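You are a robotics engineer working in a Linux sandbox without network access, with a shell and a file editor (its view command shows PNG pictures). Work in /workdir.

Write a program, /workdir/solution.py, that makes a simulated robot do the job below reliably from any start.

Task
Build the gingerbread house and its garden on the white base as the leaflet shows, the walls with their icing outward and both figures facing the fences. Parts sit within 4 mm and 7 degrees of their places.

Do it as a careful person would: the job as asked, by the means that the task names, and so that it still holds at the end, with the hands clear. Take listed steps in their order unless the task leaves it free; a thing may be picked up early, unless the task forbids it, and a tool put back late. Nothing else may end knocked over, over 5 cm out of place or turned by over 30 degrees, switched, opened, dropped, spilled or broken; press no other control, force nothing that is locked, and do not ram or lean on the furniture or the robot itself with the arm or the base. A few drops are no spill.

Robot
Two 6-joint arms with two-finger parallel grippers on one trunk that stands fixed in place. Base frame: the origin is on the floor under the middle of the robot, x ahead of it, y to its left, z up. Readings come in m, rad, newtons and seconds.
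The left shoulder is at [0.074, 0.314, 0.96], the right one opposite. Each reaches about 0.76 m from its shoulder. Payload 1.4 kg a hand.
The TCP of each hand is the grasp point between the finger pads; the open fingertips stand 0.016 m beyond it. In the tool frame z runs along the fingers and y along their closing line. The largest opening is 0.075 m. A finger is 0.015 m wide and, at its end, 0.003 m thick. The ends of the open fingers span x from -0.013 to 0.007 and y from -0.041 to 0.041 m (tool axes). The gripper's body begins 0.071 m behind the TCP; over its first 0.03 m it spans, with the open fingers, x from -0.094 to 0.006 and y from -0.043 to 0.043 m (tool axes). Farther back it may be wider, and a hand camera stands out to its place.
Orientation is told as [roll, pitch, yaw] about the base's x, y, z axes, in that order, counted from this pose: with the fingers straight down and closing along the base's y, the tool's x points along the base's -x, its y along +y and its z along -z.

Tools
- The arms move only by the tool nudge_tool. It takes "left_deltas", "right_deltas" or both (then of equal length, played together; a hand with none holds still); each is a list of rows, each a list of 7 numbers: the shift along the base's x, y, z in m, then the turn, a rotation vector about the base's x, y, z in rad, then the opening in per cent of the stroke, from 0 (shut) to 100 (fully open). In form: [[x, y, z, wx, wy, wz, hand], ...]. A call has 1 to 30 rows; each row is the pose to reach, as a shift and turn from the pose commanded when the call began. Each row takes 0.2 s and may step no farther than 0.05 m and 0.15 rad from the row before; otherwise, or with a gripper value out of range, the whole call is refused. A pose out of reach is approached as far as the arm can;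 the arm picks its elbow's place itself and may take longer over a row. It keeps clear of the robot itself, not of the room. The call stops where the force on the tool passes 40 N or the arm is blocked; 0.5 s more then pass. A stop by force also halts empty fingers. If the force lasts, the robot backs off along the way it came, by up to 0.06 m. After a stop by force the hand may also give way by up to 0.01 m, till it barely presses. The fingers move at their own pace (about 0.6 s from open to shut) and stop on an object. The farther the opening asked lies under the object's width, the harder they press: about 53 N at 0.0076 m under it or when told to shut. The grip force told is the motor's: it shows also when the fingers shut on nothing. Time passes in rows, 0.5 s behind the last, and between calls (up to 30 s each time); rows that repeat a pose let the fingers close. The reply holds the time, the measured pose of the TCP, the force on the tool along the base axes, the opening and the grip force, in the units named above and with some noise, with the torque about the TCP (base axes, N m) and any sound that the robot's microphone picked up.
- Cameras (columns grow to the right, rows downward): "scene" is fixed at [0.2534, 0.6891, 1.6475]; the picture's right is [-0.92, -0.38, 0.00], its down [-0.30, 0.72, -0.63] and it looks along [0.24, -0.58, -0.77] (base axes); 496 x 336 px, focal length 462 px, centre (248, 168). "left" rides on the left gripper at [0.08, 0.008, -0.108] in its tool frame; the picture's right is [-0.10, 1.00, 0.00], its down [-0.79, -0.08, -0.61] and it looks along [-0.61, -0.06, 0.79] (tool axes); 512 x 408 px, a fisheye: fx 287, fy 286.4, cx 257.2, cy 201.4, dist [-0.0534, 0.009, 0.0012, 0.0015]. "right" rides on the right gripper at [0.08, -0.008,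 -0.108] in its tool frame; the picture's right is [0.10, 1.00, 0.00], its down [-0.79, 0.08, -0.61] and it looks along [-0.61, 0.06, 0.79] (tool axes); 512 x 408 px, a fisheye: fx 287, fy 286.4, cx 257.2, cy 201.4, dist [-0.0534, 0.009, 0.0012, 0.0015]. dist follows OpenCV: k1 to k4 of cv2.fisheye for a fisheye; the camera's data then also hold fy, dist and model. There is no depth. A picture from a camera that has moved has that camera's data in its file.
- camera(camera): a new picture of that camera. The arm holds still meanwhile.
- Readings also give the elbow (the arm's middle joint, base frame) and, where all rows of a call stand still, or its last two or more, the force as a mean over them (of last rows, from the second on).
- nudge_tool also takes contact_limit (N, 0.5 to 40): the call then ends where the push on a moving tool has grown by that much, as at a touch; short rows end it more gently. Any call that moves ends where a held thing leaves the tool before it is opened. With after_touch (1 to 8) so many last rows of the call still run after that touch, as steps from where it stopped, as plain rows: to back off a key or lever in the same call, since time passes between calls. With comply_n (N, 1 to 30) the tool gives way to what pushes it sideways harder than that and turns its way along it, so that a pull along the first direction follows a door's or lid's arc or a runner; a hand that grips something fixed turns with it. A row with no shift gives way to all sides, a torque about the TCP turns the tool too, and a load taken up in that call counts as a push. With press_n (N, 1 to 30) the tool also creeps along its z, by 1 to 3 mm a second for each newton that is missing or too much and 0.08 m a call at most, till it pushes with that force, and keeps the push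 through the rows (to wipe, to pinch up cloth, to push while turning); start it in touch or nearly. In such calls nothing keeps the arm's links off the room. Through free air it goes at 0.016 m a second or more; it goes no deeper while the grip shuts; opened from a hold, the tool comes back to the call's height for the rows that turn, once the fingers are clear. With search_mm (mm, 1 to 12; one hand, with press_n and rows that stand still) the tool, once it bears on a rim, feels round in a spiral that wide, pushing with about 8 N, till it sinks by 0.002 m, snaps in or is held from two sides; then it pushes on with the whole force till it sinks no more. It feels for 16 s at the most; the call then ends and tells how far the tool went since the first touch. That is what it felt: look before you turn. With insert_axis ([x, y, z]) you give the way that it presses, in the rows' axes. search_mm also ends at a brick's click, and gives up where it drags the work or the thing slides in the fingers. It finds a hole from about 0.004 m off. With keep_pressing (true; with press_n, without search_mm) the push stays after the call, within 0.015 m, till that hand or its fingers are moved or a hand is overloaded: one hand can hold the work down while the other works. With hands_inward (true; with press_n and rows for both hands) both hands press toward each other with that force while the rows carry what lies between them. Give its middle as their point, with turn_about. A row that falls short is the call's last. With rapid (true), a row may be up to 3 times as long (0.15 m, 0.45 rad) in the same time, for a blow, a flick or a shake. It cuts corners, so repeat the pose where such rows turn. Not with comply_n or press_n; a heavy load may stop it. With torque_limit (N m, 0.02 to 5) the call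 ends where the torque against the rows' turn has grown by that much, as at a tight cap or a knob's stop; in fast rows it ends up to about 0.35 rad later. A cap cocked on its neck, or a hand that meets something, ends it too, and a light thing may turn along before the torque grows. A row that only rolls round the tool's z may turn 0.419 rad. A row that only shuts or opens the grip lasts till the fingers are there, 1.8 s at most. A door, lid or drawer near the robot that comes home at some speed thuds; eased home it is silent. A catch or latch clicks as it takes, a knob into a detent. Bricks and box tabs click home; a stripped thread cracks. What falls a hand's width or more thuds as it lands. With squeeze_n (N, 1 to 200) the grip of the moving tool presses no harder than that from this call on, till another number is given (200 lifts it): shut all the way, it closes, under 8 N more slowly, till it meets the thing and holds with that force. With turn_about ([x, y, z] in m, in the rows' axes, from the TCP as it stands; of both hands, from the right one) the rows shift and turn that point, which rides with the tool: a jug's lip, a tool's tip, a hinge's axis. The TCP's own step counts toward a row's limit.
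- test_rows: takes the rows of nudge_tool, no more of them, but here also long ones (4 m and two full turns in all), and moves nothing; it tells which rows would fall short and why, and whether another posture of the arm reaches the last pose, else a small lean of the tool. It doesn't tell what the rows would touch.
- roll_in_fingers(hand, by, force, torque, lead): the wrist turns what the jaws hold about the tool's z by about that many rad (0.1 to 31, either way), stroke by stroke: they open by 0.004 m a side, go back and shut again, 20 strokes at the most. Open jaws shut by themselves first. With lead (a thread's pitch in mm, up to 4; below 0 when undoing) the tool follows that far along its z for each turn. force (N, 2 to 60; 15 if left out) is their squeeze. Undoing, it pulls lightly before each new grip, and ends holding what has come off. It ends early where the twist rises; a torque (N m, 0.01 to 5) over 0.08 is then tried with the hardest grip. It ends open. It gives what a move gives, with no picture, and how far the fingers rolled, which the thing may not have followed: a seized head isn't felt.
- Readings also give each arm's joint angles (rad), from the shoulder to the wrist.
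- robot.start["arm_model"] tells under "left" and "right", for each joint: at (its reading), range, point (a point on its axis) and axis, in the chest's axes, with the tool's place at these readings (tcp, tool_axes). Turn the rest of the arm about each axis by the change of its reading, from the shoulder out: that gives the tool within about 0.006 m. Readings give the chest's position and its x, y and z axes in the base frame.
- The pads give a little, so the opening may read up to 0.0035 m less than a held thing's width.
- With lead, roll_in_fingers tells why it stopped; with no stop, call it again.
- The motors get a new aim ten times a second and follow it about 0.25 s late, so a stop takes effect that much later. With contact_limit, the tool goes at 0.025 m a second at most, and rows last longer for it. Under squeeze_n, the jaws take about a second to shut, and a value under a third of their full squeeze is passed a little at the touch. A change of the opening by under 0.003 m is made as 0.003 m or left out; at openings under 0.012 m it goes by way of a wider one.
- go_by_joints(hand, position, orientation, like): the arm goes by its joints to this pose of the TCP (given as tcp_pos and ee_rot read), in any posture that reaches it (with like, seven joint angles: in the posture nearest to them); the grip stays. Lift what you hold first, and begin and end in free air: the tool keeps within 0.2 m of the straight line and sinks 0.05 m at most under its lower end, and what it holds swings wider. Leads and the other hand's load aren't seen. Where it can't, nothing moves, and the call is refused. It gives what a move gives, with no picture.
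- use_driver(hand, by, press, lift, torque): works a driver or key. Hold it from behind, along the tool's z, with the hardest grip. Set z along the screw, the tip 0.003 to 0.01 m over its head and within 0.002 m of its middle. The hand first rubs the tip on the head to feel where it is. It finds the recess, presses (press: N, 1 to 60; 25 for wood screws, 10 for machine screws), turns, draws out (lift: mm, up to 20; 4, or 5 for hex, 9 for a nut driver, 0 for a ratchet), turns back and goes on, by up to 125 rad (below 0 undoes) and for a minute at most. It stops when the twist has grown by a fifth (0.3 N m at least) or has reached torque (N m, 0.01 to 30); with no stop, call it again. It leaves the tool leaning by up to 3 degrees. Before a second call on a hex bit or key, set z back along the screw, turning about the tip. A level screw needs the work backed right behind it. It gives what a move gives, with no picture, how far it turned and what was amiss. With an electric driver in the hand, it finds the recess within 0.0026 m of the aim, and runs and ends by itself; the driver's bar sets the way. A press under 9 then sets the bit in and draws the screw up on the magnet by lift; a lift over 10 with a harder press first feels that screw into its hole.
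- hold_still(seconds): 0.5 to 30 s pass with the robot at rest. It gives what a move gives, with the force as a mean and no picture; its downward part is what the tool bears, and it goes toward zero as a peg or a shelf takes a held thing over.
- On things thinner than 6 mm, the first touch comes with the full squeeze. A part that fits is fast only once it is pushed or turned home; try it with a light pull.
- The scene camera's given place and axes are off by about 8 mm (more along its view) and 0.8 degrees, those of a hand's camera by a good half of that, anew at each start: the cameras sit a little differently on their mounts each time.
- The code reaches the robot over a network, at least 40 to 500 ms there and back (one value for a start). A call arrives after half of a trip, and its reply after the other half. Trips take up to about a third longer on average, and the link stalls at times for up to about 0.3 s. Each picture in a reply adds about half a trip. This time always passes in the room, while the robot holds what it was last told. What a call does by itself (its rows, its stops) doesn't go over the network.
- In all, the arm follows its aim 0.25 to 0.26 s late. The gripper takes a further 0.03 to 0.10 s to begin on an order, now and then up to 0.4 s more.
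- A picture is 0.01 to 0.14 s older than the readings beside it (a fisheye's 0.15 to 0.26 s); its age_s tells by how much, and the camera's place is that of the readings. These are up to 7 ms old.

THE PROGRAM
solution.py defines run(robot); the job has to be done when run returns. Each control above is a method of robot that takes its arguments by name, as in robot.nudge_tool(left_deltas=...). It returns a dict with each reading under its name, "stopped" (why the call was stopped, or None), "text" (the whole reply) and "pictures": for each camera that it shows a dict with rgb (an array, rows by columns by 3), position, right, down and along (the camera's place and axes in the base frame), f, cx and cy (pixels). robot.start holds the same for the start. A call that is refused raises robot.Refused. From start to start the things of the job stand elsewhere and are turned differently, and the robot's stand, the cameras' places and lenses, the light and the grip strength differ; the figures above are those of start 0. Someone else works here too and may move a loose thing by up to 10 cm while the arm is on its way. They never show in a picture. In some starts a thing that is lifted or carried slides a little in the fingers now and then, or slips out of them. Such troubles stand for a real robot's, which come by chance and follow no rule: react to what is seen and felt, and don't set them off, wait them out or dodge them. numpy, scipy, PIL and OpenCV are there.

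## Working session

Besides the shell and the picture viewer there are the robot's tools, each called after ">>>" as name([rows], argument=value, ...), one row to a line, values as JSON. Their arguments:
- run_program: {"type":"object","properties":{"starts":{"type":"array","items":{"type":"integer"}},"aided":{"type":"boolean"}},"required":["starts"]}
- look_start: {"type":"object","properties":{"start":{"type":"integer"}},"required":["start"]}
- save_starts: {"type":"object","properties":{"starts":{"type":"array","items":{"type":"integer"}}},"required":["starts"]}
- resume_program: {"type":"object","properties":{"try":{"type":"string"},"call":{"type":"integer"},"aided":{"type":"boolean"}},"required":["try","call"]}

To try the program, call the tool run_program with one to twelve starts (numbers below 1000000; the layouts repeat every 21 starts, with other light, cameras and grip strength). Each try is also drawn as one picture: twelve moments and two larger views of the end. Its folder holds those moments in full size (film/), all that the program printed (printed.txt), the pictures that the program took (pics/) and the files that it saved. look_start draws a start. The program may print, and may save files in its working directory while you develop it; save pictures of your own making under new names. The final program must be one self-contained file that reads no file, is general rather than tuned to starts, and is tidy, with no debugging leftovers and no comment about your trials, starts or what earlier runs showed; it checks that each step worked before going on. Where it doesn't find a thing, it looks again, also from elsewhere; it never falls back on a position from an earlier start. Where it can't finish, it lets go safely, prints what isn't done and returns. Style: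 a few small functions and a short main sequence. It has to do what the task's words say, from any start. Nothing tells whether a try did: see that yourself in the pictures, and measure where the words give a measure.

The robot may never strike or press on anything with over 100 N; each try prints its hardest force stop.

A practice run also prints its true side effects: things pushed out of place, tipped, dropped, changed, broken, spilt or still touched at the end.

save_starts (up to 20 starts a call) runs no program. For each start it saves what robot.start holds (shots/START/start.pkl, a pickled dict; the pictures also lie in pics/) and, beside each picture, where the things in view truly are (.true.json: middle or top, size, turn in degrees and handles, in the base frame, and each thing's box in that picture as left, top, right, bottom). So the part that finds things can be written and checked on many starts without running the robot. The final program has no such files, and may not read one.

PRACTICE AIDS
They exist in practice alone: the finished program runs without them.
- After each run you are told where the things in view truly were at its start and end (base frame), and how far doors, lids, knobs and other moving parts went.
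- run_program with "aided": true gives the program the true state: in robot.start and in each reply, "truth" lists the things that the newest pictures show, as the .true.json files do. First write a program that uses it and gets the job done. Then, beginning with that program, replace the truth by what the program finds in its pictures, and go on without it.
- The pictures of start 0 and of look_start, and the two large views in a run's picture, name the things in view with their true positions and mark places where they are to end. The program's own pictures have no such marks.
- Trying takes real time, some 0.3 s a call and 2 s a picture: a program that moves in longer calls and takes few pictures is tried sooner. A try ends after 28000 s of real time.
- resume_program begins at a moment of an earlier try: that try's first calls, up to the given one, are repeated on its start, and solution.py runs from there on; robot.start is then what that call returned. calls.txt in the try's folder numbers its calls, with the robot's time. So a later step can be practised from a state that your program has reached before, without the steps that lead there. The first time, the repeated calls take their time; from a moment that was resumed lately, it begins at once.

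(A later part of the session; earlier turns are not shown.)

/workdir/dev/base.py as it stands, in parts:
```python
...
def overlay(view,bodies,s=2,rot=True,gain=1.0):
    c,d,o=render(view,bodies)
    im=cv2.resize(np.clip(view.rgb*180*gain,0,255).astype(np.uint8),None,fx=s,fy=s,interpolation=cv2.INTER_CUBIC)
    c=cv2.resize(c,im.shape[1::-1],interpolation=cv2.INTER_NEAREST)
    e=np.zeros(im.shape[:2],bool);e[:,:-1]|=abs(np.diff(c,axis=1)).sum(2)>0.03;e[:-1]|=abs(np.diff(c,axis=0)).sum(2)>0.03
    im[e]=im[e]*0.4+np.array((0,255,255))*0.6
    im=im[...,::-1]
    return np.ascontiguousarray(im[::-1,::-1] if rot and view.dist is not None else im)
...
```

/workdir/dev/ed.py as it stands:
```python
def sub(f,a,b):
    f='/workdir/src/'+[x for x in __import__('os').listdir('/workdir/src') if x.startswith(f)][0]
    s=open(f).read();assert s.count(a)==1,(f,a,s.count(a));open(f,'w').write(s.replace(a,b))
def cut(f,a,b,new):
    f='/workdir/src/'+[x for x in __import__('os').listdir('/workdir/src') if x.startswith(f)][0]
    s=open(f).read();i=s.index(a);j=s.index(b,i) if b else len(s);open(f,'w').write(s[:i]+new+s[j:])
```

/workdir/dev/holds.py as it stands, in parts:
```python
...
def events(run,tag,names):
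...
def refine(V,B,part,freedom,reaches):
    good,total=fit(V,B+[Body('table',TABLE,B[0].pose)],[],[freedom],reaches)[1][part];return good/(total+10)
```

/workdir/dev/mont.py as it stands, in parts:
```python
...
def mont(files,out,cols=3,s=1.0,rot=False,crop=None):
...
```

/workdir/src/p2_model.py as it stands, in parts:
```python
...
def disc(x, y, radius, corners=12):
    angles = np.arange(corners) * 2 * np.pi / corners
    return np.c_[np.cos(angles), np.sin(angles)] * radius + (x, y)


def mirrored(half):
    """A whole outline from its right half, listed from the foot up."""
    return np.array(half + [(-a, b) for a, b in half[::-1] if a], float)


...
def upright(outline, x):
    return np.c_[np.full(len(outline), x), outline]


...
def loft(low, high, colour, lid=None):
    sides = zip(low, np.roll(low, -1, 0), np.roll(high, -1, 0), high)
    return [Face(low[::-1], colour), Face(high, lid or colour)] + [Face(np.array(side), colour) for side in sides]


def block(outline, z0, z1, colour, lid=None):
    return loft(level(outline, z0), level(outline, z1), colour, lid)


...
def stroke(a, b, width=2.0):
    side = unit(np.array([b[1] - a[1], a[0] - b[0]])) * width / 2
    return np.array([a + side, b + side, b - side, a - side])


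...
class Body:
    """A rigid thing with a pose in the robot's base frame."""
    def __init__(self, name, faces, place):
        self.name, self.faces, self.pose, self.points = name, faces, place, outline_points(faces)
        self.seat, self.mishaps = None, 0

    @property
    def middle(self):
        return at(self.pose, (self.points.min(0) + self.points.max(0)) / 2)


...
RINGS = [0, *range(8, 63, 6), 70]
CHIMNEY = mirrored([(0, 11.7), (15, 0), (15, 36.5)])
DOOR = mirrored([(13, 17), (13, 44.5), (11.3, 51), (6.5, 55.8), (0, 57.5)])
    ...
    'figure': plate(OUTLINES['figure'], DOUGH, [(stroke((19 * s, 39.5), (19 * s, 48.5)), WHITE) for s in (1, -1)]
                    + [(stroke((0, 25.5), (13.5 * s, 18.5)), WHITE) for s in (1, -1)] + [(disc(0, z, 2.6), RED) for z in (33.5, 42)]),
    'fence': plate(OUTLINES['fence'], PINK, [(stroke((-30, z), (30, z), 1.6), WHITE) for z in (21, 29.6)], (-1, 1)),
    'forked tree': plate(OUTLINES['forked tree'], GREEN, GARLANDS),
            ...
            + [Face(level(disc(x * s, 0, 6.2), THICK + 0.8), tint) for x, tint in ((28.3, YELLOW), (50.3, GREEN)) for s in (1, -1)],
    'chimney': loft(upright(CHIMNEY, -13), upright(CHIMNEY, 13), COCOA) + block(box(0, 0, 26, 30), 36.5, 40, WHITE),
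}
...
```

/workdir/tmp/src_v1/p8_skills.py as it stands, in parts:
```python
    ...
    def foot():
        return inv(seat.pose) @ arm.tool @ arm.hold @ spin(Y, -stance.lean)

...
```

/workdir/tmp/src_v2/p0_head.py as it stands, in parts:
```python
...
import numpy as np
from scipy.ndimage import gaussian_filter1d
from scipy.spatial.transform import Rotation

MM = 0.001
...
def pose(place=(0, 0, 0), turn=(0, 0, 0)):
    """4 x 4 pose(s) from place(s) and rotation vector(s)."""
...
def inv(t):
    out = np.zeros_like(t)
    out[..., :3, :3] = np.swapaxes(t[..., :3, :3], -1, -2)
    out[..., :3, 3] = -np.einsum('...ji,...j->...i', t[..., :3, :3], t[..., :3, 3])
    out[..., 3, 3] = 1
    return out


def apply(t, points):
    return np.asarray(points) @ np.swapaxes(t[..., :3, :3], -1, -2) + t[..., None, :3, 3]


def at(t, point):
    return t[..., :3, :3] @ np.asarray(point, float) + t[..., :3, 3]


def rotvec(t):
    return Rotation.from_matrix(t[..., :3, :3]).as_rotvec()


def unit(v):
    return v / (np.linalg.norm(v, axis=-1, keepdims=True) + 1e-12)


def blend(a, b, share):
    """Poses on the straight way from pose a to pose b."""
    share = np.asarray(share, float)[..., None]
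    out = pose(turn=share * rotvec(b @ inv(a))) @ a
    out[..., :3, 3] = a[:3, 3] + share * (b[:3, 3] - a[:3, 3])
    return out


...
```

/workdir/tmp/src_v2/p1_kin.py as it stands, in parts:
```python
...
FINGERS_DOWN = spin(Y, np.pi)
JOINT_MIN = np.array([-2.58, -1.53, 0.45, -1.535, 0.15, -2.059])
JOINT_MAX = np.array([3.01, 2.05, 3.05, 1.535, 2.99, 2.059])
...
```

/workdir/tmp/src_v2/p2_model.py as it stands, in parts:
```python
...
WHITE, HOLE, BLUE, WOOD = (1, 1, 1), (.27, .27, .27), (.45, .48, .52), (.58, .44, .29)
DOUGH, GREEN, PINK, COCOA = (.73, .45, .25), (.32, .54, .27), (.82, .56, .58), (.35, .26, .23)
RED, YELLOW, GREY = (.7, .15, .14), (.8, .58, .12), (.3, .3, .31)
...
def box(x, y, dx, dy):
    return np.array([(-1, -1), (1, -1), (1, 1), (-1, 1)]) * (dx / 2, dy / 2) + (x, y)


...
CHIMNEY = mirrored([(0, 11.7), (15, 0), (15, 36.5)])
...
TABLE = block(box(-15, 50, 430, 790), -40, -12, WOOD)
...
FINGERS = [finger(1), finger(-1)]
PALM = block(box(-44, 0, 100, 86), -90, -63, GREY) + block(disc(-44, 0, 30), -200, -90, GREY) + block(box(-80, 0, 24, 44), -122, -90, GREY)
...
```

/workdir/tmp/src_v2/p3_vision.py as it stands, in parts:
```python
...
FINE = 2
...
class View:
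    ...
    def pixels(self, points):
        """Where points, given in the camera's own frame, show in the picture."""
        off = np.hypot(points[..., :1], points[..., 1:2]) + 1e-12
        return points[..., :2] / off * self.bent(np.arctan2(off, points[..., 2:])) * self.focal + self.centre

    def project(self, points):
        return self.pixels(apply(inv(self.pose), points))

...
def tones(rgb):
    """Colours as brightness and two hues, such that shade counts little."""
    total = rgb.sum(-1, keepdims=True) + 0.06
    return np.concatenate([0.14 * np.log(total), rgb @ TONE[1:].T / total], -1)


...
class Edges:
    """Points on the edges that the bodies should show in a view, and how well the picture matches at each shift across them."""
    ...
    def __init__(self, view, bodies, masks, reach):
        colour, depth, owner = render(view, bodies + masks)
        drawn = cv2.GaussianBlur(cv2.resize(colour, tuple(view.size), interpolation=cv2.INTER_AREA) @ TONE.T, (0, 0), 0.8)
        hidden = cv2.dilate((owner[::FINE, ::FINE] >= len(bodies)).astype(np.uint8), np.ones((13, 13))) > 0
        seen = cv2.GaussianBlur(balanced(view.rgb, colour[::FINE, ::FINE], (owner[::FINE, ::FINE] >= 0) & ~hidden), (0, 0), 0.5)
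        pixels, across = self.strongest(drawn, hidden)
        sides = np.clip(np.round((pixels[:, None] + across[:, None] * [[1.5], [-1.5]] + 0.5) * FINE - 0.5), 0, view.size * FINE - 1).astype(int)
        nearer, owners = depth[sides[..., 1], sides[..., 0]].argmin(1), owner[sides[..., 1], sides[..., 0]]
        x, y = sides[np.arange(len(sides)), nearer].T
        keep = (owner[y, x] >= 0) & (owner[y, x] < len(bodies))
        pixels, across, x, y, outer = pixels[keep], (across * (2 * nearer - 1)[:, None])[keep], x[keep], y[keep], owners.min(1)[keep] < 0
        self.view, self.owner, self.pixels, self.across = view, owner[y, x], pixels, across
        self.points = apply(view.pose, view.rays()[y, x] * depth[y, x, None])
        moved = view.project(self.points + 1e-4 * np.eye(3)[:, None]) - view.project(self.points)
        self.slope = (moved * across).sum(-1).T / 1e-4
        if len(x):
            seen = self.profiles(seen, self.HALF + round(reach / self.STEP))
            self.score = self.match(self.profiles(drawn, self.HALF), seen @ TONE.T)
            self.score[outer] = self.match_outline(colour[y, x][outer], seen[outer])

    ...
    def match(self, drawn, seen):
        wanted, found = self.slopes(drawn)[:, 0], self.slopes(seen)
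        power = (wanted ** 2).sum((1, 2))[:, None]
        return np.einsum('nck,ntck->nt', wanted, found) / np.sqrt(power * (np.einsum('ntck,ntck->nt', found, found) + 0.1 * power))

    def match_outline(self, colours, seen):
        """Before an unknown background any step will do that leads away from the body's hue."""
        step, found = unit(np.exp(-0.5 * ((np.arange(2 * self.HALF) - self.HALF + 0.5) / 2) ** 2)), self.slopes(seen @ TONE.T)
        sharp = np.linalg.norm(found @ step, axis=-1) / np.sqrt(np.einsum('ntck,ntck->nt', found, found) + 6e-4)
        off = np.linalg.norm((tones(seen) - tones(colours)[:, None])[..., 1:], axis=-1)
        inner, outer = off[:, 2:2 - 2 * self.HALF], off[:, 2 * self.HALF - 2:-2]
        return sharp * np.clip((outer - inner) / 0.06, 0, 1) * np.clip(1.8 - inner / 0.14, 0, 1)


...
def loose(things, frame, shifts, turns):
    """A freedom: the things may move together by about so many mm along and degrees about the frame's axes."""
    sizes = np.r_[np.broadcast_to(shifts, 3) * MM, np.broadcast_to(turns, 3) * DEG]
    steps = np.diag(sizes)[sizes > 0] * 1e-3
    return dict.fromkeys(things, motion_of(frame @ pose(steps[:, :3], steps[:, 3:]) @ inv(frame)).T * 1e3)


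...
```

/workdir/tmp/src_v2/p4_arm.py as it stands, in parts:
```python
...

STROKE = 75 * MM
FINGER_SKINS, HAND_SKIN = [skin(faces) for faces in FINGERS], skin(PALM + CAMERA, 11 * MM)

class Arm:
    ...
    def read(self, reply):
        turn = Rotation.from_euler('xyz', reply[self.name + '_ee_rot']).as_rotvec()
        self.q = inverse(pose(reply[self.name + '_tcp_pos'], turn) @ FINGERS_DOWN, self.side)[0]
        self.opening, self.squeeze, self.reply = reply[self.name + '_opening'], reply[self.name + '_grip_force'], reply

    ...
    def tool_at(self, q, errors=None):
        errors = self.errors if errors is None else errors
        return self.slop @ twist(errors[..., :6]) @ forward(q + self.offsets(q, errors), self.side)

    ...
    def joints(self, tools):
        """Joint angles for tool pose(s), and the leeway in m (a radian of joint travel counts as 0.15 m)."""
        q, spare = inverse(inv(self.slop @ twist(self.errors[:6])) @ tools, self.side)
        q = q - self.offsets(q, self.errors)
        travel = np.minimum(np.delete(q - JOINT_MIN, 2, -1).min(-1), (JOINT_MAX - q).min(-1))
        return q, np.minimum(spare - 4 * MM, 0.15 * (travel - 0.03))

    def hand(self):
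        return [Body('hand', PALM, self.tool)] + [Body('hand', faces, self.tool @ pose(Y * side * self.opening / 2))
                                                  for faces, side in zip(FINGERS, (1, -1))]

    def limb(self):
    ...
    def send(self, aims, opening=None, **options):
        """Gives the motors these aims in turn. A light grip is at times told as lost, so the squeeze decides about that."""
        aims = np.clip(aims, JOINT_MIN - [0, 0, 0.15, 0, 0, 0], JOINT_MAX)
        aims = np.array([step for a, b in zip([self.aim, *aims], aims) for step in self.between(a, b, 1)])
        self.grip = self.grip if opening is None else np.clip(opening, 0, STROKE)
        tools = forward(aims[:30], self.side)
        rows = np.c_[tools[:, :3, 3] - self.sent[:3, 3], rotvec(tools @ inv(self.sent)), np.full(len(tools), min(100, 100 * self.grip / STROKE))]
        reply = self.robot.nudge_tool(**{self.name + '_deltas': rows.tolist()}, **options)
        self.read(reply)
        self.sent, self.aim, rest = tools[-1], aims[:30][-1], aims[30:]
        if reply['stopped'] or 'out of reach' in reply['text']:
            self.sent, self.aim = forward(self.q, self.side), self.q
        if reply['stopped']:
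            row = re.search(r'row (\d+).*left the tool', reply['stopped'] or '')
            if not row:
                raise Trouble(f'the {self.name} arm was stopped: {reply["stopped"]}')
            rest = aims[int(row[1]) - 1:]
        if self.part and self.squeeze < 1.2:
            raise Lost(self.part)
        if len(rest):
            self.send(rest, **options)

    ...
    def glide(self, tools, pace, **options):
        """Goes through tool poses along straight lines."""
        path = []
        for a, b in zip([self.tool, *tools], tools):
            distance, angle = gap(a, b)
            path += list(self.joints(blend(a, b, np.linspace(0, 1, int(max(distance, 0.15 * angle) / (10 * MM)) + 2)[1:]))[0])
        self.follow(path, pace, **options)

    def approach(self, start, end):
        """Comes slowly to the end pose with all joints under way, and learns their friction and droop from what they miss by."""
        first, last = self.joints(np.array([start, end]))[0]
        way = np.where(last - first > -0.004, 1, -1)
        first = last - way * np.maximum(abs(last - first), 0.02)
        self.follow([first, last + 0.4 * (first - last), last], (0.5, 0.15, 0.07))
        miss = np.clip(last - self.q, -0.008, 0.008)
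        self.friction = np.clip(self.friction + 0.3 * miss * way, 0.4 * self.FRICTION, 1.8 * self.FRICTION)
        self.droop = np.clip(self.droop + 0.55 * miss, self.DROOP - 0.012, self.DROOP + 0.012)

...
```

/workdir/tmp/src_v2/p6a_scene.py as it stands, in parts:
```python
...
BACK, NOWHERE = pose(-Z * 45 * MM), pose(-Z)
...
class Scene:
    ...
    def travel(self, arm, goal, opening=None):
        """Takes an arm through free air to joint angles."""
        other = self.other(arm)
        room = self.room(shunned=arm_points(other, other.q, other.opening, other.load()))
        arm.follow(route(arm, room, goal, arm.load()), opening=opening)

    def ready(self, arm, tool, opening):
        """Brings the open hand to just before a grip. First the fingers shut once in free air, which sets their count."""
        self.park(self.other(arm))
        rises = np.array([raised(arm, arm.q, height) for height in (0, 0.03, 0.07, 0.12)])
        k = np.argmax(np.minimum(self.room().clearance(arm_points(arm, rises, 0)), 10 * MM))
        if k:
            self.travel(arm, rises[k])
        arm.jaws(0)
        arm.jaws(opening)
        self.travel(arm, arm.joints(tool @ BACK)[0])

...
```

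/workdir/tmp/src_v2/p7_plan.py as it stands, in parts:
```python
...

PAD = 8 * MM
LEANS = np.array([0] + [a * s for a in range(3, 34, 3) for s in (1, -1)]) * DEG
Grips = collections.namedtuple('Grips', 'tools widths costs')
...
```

View /workdir/tmp/m.png

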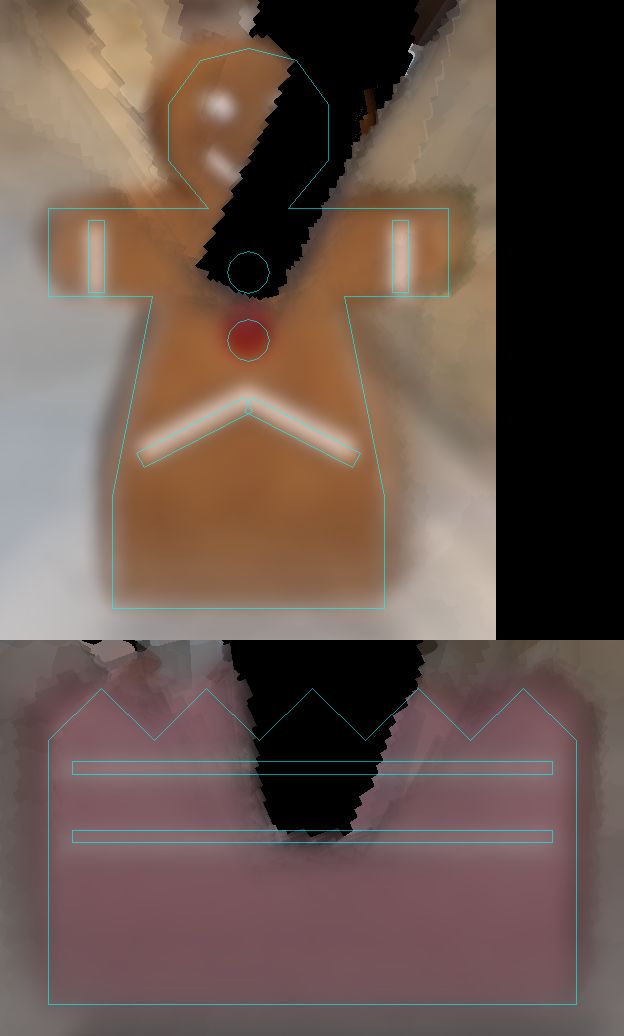

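```bash
cd /workdir; python3 - <<'E'
import sys;sys.path.insert(0,'dev')
from ed import *
sub('p2',"for z in (21, 29.6)]","for z in (20.4, 29)]")
sub('p2',"[(stroke((0, 25.5), (13.5 * s, 18.5)), WHITE) for s in (1, -1)] + [(disc(0, z, 2.6), RED) for z in (33.5, 42)]),",
 "[(stroke((0, 26.3), (13.5 * s, 19.3)), WHITE) for s in (1, -1)] + [(disc(0, z, 2.6), RED) for z in (34, 42.5)]\n                    + [(disc(3.7 * s, 63, 1.5), WHITE) for s in (1, -1)]),")
# ---- nearest IK
sub('p0',"from scipy.ndimage import gaussian_filter1d\n","from scipy.ndimage import gaussian_filter1d\nfrom scipy.optimize import least_squares\n")
sub('p2',"        self.seat, self.mishaps = None, 0\n","        self.foot, self.seat, self.mishaps = self.points[self.points[:, 2] < 1 * MM], None, 0\n")
sub('p1',"JOINT_MIN = np.array([-2.58, -1.53, 0.45,","JOINT_MIN = np.array([-2.58, -1.53, 0.4,")
sub('p4',"JOINT_MIN - [0, 0, 0.15, 0, 0, 0]","JOINT_MIN - [0, 0, 0.1, 0, 0, 0]")
sub('p4','''    def hand(self):
        return [Body('hand', PALM, self.tool)] + [Body('hand', faces, self.tool @ pose(Y * side * self.opening / 2))
                                                  for faces, side in zip(FINGERS, (1, -1))]
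''','''    def nearest(self, tool):
        """Joint angles for a tool pose; if it is out of reach, those that miss it least at the pads or the held part's foot."""
        q, bounds = self.joints(tool)[0], (JOINT_MIN + 0.017, JOINT_MAX - 0.017)
        if (q == np.clip(q, *bounds)).all():
            return q
        points = apply(self.hold, self.part.foot) if self.part else [Z * PAD]

        def miss(angles):
            tried = self.tool_at(angles)
            return np.r_[(apply(tried, points) - apply(tool, points)).ravel() / len(points) ** 0.5, 0.02 * rotvec(tried @ inv(tool))] / MM

        return least_squares(miss, np.clip(q, *bounds), bounds=bounds, max_nfev=25).x

    def hand(self, tool=None):
        tool = self.tool if tool is None else tool
        return [Body('hand', PALM, tool)] + [Body('hand', faces, tool @ pose(Y * side * self.opening / 2)) for faces, side in zip(FINGERS, (1, -1))]
''')
sub('p4',"STROKE = 75 * MM\n","STROKE, PAD = 75 * MM, 8 * MM\n")
sub('p7',"PAD = 8 * MM\n","")
sub('p4',"path += list(self.joints(blend(a, b, np.linspace(0, 1, int(max(distance, 0.15 * angle) / (10 * MM)) + 2)[1:]))[0])",
 "path += map(self.nearest, blend(a, b, np.linspace(0, 1, int(max(distance, 0.15 * angle) / (10 * MM)) + 2)[1:]))")
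sub('p4',"first, last = self.joints(np.array([start, end]))[0]","first, last = self.nearest(start), self.nearest(end)")
sub('p6a',"self.travel(arm, arm.joints(tool @ BACK)[0])","self.travel(arm, arm.nearest(tool @ BACK))")
E
cat > tmp/hf.py <<'E'
exec(open('/workdir/dev/holds.py').read())
def newfit(V,B,part,tool):
    pads,expected=tool@pose(Z*PAD),part.pose
    down=unit(tool[:3,1]*tool[2,1]-Z)
    def tried(slide,scale,reaches):
        part.pose=pose(down*slide*MM)@expected
        fr=loose([part],pads,np.array([2,.7,2])*scale,np.array([.6,3,.6])*scale)
        return refine(V,B,part,fr,reaches),part.pose
    return [tried(0,1,(10,4))]+[tried(s,1,(16,8,4)) for s in (-7,7,14,21)]+[tried(0,4,(36,14,4))]
names=sys.argv[1].split(',')
L={}
for d in glob.glob('/workdir/runs/036*'):
    for l in open(d+'/out.txt'):
        m=re.match(r'\[(\d+)\]   hold ([\d.]+) ([\d.]+) [\d.]+ N',l)
        if m: L['036_'+d[-3:],int(m[1])]=(float(m[2]),float(m[3]))
last=None
for r,n,part,V,B,c,tilt,lg in events('036','hold',names):
    if (r,n) not in L or (last==r and n-ln<int(sys.argv[2])): continue
    last,ln=r,n;m=V[0].masks[0].pose
    F=newfit(V,B,part,m);o=[]
    for s,p in F:
        part.pose=p;o.append('%.2f(%3.0f %2.0f)'%(s,(part.middle-c)[2]*1e3,np.degrees(np.arccos(min(1,p[2,2])))))
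    print(r[4:],n,part.name[:4],'t%d'%tilt,' '.join(o),flush=True)
E
(python3 tmp/hf.py chimney,stick 12 > tmp/a.txt & python3 tmp/hf.py "gable,wall,fence,figure,forked tree,pointed tree" 25 > tmp/b.txt; wait); cat tmp/a.txt tmp/b.txt
```

```text
210 63 chim t1 0.42(  0  6) 0.38(  3  4) 0.18( -4  3) 0.02(-13  0) 0.04(-19  1) 0.49( -0  6)
210 361 chim t1 0.46(  3  2) 0.42(  4  4) 0.43(  2  4) 0.18(-12  1) 0.19(-19  2) 0.51(  3 13)
210 377 chim t19 0.25(  8  4) 0.28( 10  6) 0.10(  0  4) 0.11( -6  4) 0.14(-13  4) 0.38(  3 10)
210 397 chim t12 0.28( -4  3) 0.32(  1  1) 0.11(-10  3) 0.12(-17  4) 0.06(-24  4) 0.28( -3  2)
210 432 chim t1 0.41( -1  1) 0.43(  1  3) 0.47( -2  5) 0.12(-15  1) 0.09(-22  1) 0.42( -1  6)
210 667 stic t1 0.71( -1  0) 0.67( 11  1) 0.55(-13  0) 0.55(-13  0) 0.49(-25  0) 0.71( -1  0)
210 679 stic t1 0.72( 11  0) 0.69( 11  1) 0.77( -1  1) 0.09( -7  2) 0.76(-13  1) 0.72( 11  1)
211 351 chim t1 0.45(  0  2) 0.46(  2  2) 0.31( -7  1) 0.41(-16  1) 0.34(-21  1) 0.48(  1  2)
211 378 chim t2 0.44(  0  3) 0.43(  2  1) 0.28( -9  1) 0.23(-14  1) 0.18(-20  1) 0.43( -0  3)
211 564 stic t1 0.76( -9  0) 0.75( -6  1) 0.67(-12  1) 0.63(-21  0) 0.52(-32  1) 0.77( -9  1)
213 684 stic t2 0.77( -1  2) 0.65( 10  1) 0.67( -3  0) 0.82(-14  1) 0.65(-16  0) 0.65( 11  2)
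217 268 chim t1 0.39(  2  0) 0.11(  9  0) 0.41( -0  3) 0.15(-12  0) 0.12(-19  0) 0.38(  3  1)
217 413 stic t1 0.76(  1  0) 0.60( 11  1) 0.63(-11  0) 0.61(-12  0) 0.53(-23  0) 0.78(  1  0)
218 302 chim t1 0.49( -0  0) 0.11(  7  0) 0.45( -2  3) 0.18(-14  1) 0.18(-21  1) 0.47( -0  1)
218 316 chim t10 0.33( -1  5) 0.32( -1  5) 0.06( -9  5) 0.07(-16  5) 0.04(-22  5) 0.43( -1 10)
218 331 chim t2 0.39(  1  3) 0.35(  2  5) 0.38( -1  1) 0.23(-13  1) 0.17(-20  1) 0.38(  1 11)
218 467 stic t0 0.74( -1  0) 0.73( -0  1) 0.56(-13  1) 0.58(-13  0) 0.48(-25  1) 0.76( -1  0)
218 482 stic t40 0.22(-14  5) 0.30( -4  7) 0.19(-22  3) 0.13(-26  5) 0.16(-34  5) 0.47(  4 26)
218 497 stic t52 0.18( -7  6) 0.25(  0  6) 0.24(-17  5) 0.17(-21  6) 0.14(-28  5) 0.16( -9 11)
218 512 stic t57 0.23( -5  3) 0.16(  4  1) 0.21( -7  4) 0.15(-19  4) 0.10(-26  2) 0.23( -3  3)
224 297 chim t1 0.36(  0  0) 0.31(  5  5) 0.37( -5  1) 0.18(-13  1) 0.14(-20  1) 0.43(  1  5)
224 316 chim t4 0.13( 19  2) 0.07( 24  1) 0.16( 10  0) 0.37( -2  3) 0.42( -6  3) 0.14( 16  5)
224 331 chim t2 0.42( -1  2) 0.41(  0  5) 0.30( -4  2) 0.17(-17  1) 0.07(-23  1) 0.43(  0  5)
224 346 chim t2 0.37(  0  1) 0.11(  7  2) 0.30( -1  2) 0.14(-15  1) 0.05(-20  2) 0.38(  0  2)
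224 361 chim t12 0.31( -0 12) 0.25(  2 13) 0.31( -2 12) 0.02(-16 11) 0.04(-25 11) 0.47( -2 10)
224 386 chim t1 0.29(-16  1) 0.08(-11  1) 0.00(-24  1) 0.00(-31  1) 0.00(-38  1) 0.27(-16  2)
224 401 chim t1 0.35(-19  2) 0.09(-12  2) 0.00(-26  2) 0.00(-33  2) 0.00(-40  2) 0.28(-19  1)
210 149 gabl t10 0.24(  6  6) 0.20( 16  6) 0.79(  0 10) 0.78(  0 10) 0.79(  0 10) 0.80(  0 10)
210 236 wall t0 0.40(  3  2) 0.24(  6  2) 0.30( -3  2) 0.14(-13  0) 0.17(-20  0) 0.45(  0  1)
210 739 fenc t5 0.46( -3  3) 0.33(  2  4) 0.36(-12  3) 0.23(-15  3) 0.25(-25  1) 0.55( -2  5)
211 90 gabl t1 0.46( -0  0) 0.41(  2  1) 0.33( -6  3) 0.33(-14  1) 0.33(-20  1) 0.51(  0  1)
211 604 fenc t1 0.47(  0  1) 0.41(  2  1) 0.29( -8  0) 0.20(-15  1) 0.26(-24  1) 0.43(  0  1)
211 630 fenc t0 0.52( -1  0) 0.24(  6  1) 0.27( -9  0) 0.15(-13  1) 0.15(-23  1) 0.56( -1  1)
213 270 wall t11 0.46(  0 12) 0.56(  6 12) 0.39( -7 12) 0.40(-13 12) 0.31(-20 11) 0.49(  0 12)
213 300 wall t14 0.40( -0 13) 0.44(  5 13) 0.41( -8 13) 0.25(-14 13) 0.07(-20 13) 0.36( -4 14)
213 325 wall t13 0.52(  1 12) 0.16(  7 12) 0.35( -5 12) 0.30(-12 12) 0.27(-18 12) 0.57(  1 13)
213 351 wall t15 0.31( -2 13) 0.32(  4 13) 0.28(-10 13) 0.20(-16 13) 0.13(-22 13) 0.31( -1 13)
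213 422 wall t14 0.27( -4 15) 0.19(  3 15) 0.27( -9 15) 0.25(-13 16) 0.19(-24 15) 0.33( -1 15)
213 738 fenc t0 0.41(  0  1) 0.20(  9  0) 0.29( -8  1) 0.18(-15  2) 0.25(-22  1) 0.48(  0  3)
215 73 gabl t29 0.43( 13 28) 0.37( 19 28) 0.70(  6 28) 0.69(  3 29) 0.63( -1 28) 0.50(  6 28)
215 109 gabl t12 0.30( 15 11) 0.30( 22 12) 0.80(  1 11) 0.80(  1 11) 0.81(  0 11) 0.65(  0 11)
215 183 wall t1 0.44( -1  1) 0.38(  1  1) 0.28( -7  0) 0.19(-15  1) 0.21(-22  1) 0.46(  1  2)
215 209 wall t21 0.49( -3 18) 0.39(  1 18) 0.30(-10 18) 0.24(-18 18) 0.19(-23 18) 0.41( -0 21)
215 234 wall t62 0.06(-21 18) 0.15(-12 18) 0.06(-27 18) 0.21(-34 17) 0.08(-41 18) 0.24(-18 19)
215 260 wall t57 0.24(-20 17) 0.23(-13 17) 0.15(-26 17) 0.18(-34 17) 0.16(-40 17) 0.24(-18 19)
217 446 fenc t0 0.45( -1  0) 0.41(  4  1) 0.32( -9  0) 0.24(-16  0) 0.24(-23  0) 0.47( -0  2)
217 472 fenc t0 0.33( -1  0) 0.25(  5  0) 0.21( -9  1) 0.27(-16  0) 0.24(-23  1) 0.37(  0  1)
218 105 gabl t0 0.49( -2  0) 0.49( -1  1) 0.33( -7  2) 0.16(-16  1) 0.18(-23  1) 0.50( -2  1)
218 392 poin t1 0.53(  2  1) 0.45(  4  1) 0.32( -2  1) 0.12( -9  3) 0.15(-18  1) 0.72(  0  1)
218 577 fenc t0 0.45( -0  0) 0.29(  8  1) 0.21( -8  1) 0.24(-11  1) 0.16(-21  0) 0.46( -0  1)
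219 109 gabl t23 0.35( 10 22) 0.39( 16 22) 0.70( -0 23) 0.67( -1 23) 0.45( -5 21) 0.71( -0 23)
219 173 gabl t12 0.37(  7  6) 0.33( 14  5) 0.81(  0 11) 0.82( -0 11) 0.30( -9  7) 0.82( -0 11)
223 85 gabl t18 0.45( -3 17) 0.42( -2 17) 0.41( -6 18) 0.17(-17 17) 0.19(-23 18) 0.45( -2 18)
223 145 gabl t6 0.28( 11  6) 0.20( 20  6) 0.74( -1  6) 0.78( -1  6) 0.78( -1  6) 0.75( -1  5)
224 188 wall t0 0.50(  1  1) 0.48(  2  1) 0.33( -5  1) 0.20(-11  2) 0.19(-19  1) 0.50(  2  1)
229 59 gabl t0 0.44( -0  0) 0.41(  0  0) 0.43( -0  0) 0.24(-14  1) 0.26(-20  1) 0.46(  1  3)
229 88 gabl t1 0.33( -1  1) 0.42(  2  3) 0.27(-10  1) 0.28(-16  2) 0.27(-22  2) 0.35(  4  2)
```

```bash
cd /workdir; cat > dev/dots.py <<'E'
# dots.py run tag kind half scale n... : refit and draw agreeing (green) / other (red) edge points
exec(open('/workdir/dev/holds.py').read())
run,tag,kind,half,s=sys.argv[1],sys.argv[2],sys.argv[3],int(sys.argv[4]),float(sys.argv[5]);ns=list(map(int,sys.argv[6:]));ims=[]
for r,n,part,V,B,c,tilt,lg in events(run,tag,[kind]):
    if n not in ns: continue
    part.pose=pose(Z*(c-at(lg,(part.points.min(0)+part.points.max(0))/2))[2])@lg;pads=V[0].masks[0].pose@pose(Z*PAD)
    print(n,refine(V,B,part,loose([part],pads,(2,.7,2),(.6,3,.6)),(10,4)),(part.middle-c)[2]*1e3)
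    for v in V:
        BB=B+[Body('table',TABLE,B[0].pose)];e=Edges(v,BB,v.masks,4);k=e.owner==BB.index(part);m=e.score.shape[1]//2
        u=v.project(part.middle[None])[0];near=np.linalg.norm(v.pose[:3,3]-part.middle)<.17;h=half*(2 if near else 1);ss=s/(2 if near else 1)
        im=overlay(v,[],ss,rot=False,gain=min(2.2,0.8/np.percentile(v.rgb,80))).copy()
        for p,sc in zip(e.pixels[k],e.score[k]): cv2.circle(im,tuple(np.round((p+.5)*ss).astype(int)),2,(0,255,0) if sc[m-2:m+3].max()>.55 and abs(sc.argmax()-m)<3 else (0,255,255) if sc.max()>.55 else (0,0,255),-1)
        ims.append(cv2.getRectSubPix(im,(int(2*h*ss),)*2,tuple(map(float,(u+.5)*ss)))[::-1,::-1].copy())
mont(ims,'/workdir/tmp/m.png',4)
E
python3 dev/dots.py 036_211 hold chimney 45 4.4 351 355 378 383
```

```text
351 0.4835164835164835 0.6488648424383126
355 0.5287356321839081 1.1742092584871022
378 0.4482758620689655 -0.5388124155730756
383 0.46551724137931033 -1.8449496505665852
```

View /workdir/tmp/m.png

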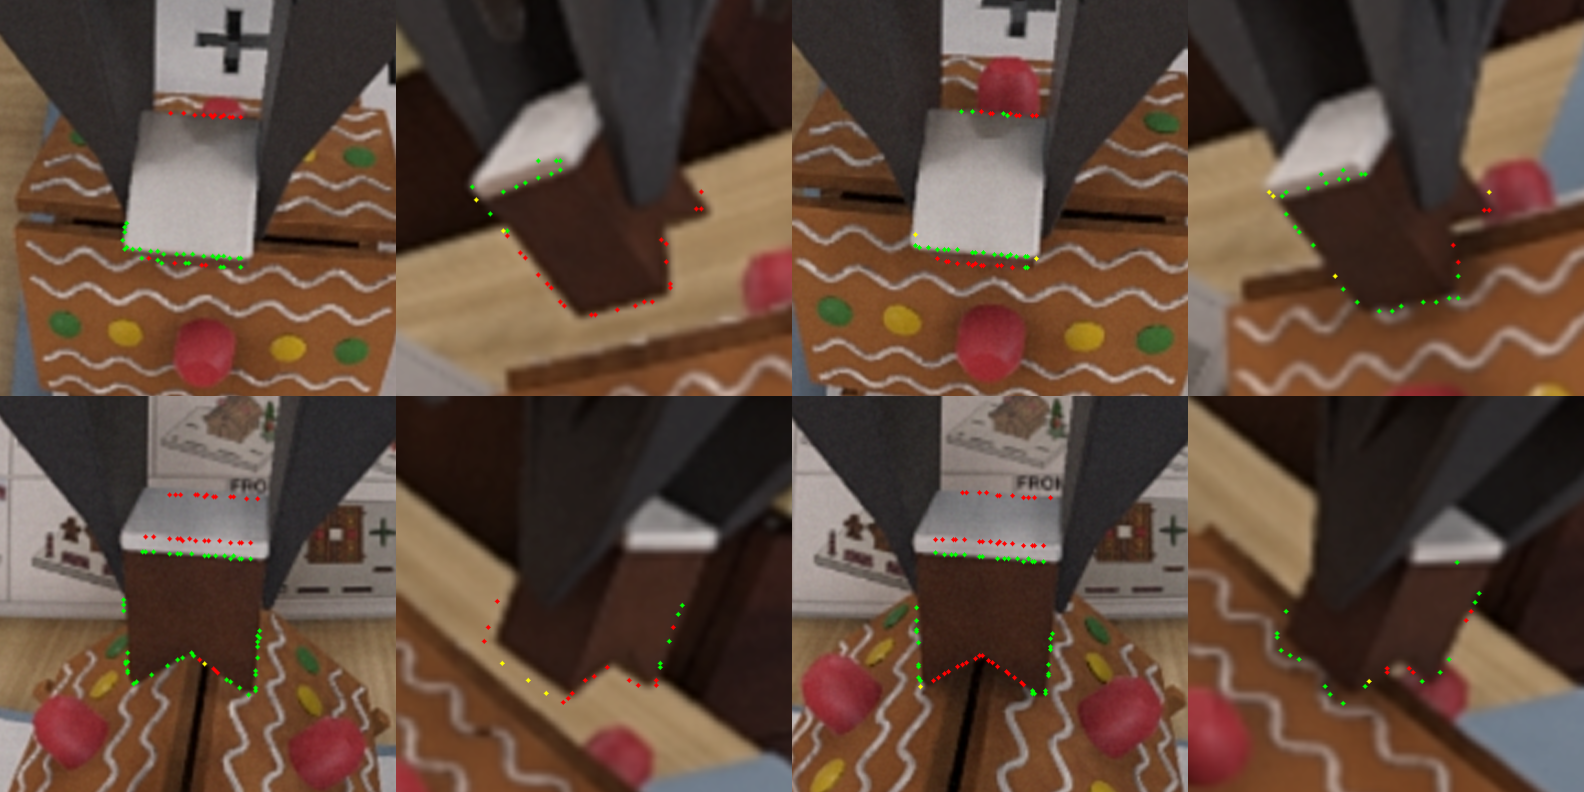

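```bash
cd /workdir; python3 - <<'E'
import sys;sys.path.insert(0,'dev')
from ed import *
sub('p3','''leads away from the body's hue."""''','''leads away from the body's hue, or to something much brighter."""''')
sub('p3',"off = np.linalg.norm((tones(seen) - tones(colours)[:, None])[..., 1:], axis=-1)","off = np.linalg.norm(np.maximum(tones(seen) - tones(colours)[:, None] - (0.04, 0, 0), (0, -9, -9)), axis=-1)")
sub('p3',"hidden = cv2.dilate((owner[::FINE, ::FINE] >= len(bodies)).astype(np.uint8), np.ones((13, 13))) > 0","hidden = cv2.dilate((owner[::FINE, ::FINE] >= len(bodies)).astype(np.uint8), np.ones((11, 11))) > 0")
sub('p2',"CHIMNEY = mirrored([(0, 11.7), (15, 0), (15, 36.5)])","CHIMNEY = mirrored([(0, 11.4), (14.3, 0), (14.3, 36.5)])")
sub('p2',"loft(upright(CHIMNEY, -13), upright(CHIMNEY, 13), COCOA) + block(box(0, 0, 26, 30), 36.5, 40, WHITE),","loft(upright(CHIMNEY, -12.3), upright(CHIMNEY, 12.3), COCOA) + block(box(0, 0, 26, 30), 36.5, 40, (1.35,) * 3, WHITE),")
E
python3 dev/dots.py 036_211 hold chimney 45 4.4 351 355 378 383 & python3 tmp/hf.py chimney 12; wait
```

```text
351 0.6989247311827957 0.5956086456352372
355 0.7093023255813954 0.9100842434934808
378 0.6538461538461539 0.5231777613855515
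383 0.453781512605042 -1.188556493963433
210 63 chim t1 0.53(  0  0) 0.49(  1  0) 0.44( -1  5) 0.13(-13  1) 0.05(-19  1) 0.54(  0  0)
210 361 chim t1 0.65(  3  1) 0.50(  4  2) 0.61(  2  4) 0.19(-11  1) 0.19(-19  2) 0.33( -2  5)
210 377 chim t19 0.18(  8  4) 0.29( 10  6) 0.17(  3  4) 0.12( -7  4) 0.11(-13  4) 0.35(  8 18)
210 397 chim t12 0.31( -1  6) 0.33(  1  2) 0.09(-10  4) 0.08(-17  4) 0.08(-24  4) 0.33( -1  5)
210 432 chim t1 0.53( -0  1) 0.45(  0  2) 0.60( -2  4) 0.19(-16  1) 0.13(-22  1) 0.42( -0 12)
211 351 chim t1 0.64(  1  1) 0.64(  1  1) 0.67( -0  0) 0.47(-16  1) 0.40(-20  1) 0.66(  0  1)
211 378 chim t2 0.65(  1  4) 0.70(  2  2) 0.27( -8  2) 0.22(-14  1) 0.17(-21  1) 0.71(  1  4)
217 268 chim t1 0.54(  3  1) 0.45(  5  1) 0.49(  1  4) 0.16(-11  1) 0.18(-17  0) 0.47(  3  5)
218 302 chim t1 0.50( -0  0) 0.50(  0  1) 0.29( -5  3) 0.17(-14  0) 0.13(-22  1) 0.52(  0  0)
218 316 chim t10 0.28( -1  6) 0.23(  4  5) 0.15( -8  6) 0.07(-15  6) 0.06(-22  6) 0.50( -1 11)
218 331 chim t2 0.32(  1  1) 0.34(  0  7) 0.19( -7  1) 0.19(-14  1) 0.17(-20  0) 0.38( -0  8)
224 297 chim t1 0.51(  1  1) 0.41(  5  0) 0.33( -5  2) 0.15(-14  1) 0.12(-21  1) 0.49(  1  2)
224 316 chim t4 0.17( 15  1) 0.15( 22  0) 0.20(  9  0) 0.41( -2  2) 0.45( -5  3) 0.15( 17  1)
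224 331 chim t2 0.46( -3  1) 0.58(  1  1) 0.19(-10  1) 0.23(-17  1) 0.11(-25  1) 0.60(  1  2)
224 346 chim t2 0.37( -2  2) 0.13(  7  2) 0.41( -0  2) 0.11(-16  1) 0.07(-20  1) 0.44(  1  2)
224 361 chim t12 0.24(  1 12) 0.25(  3 12) 0.21( -2 12) 0.02(-16 10) 0.01(-23 11) 0.48(  1 17)
224 386 chim t1 0.23(-16  2) 0.11(-11  1) 0.03(-24  1) 0.00(-31  1) 0.00(-38  1) 0.37(-21  1)
224 401 chim t1 0.29(-19  2) 0.28(-16  1) 0.02(-26  2) 0.00(-33  2) 0.00(-40  2) 0.40(-20  5)
```

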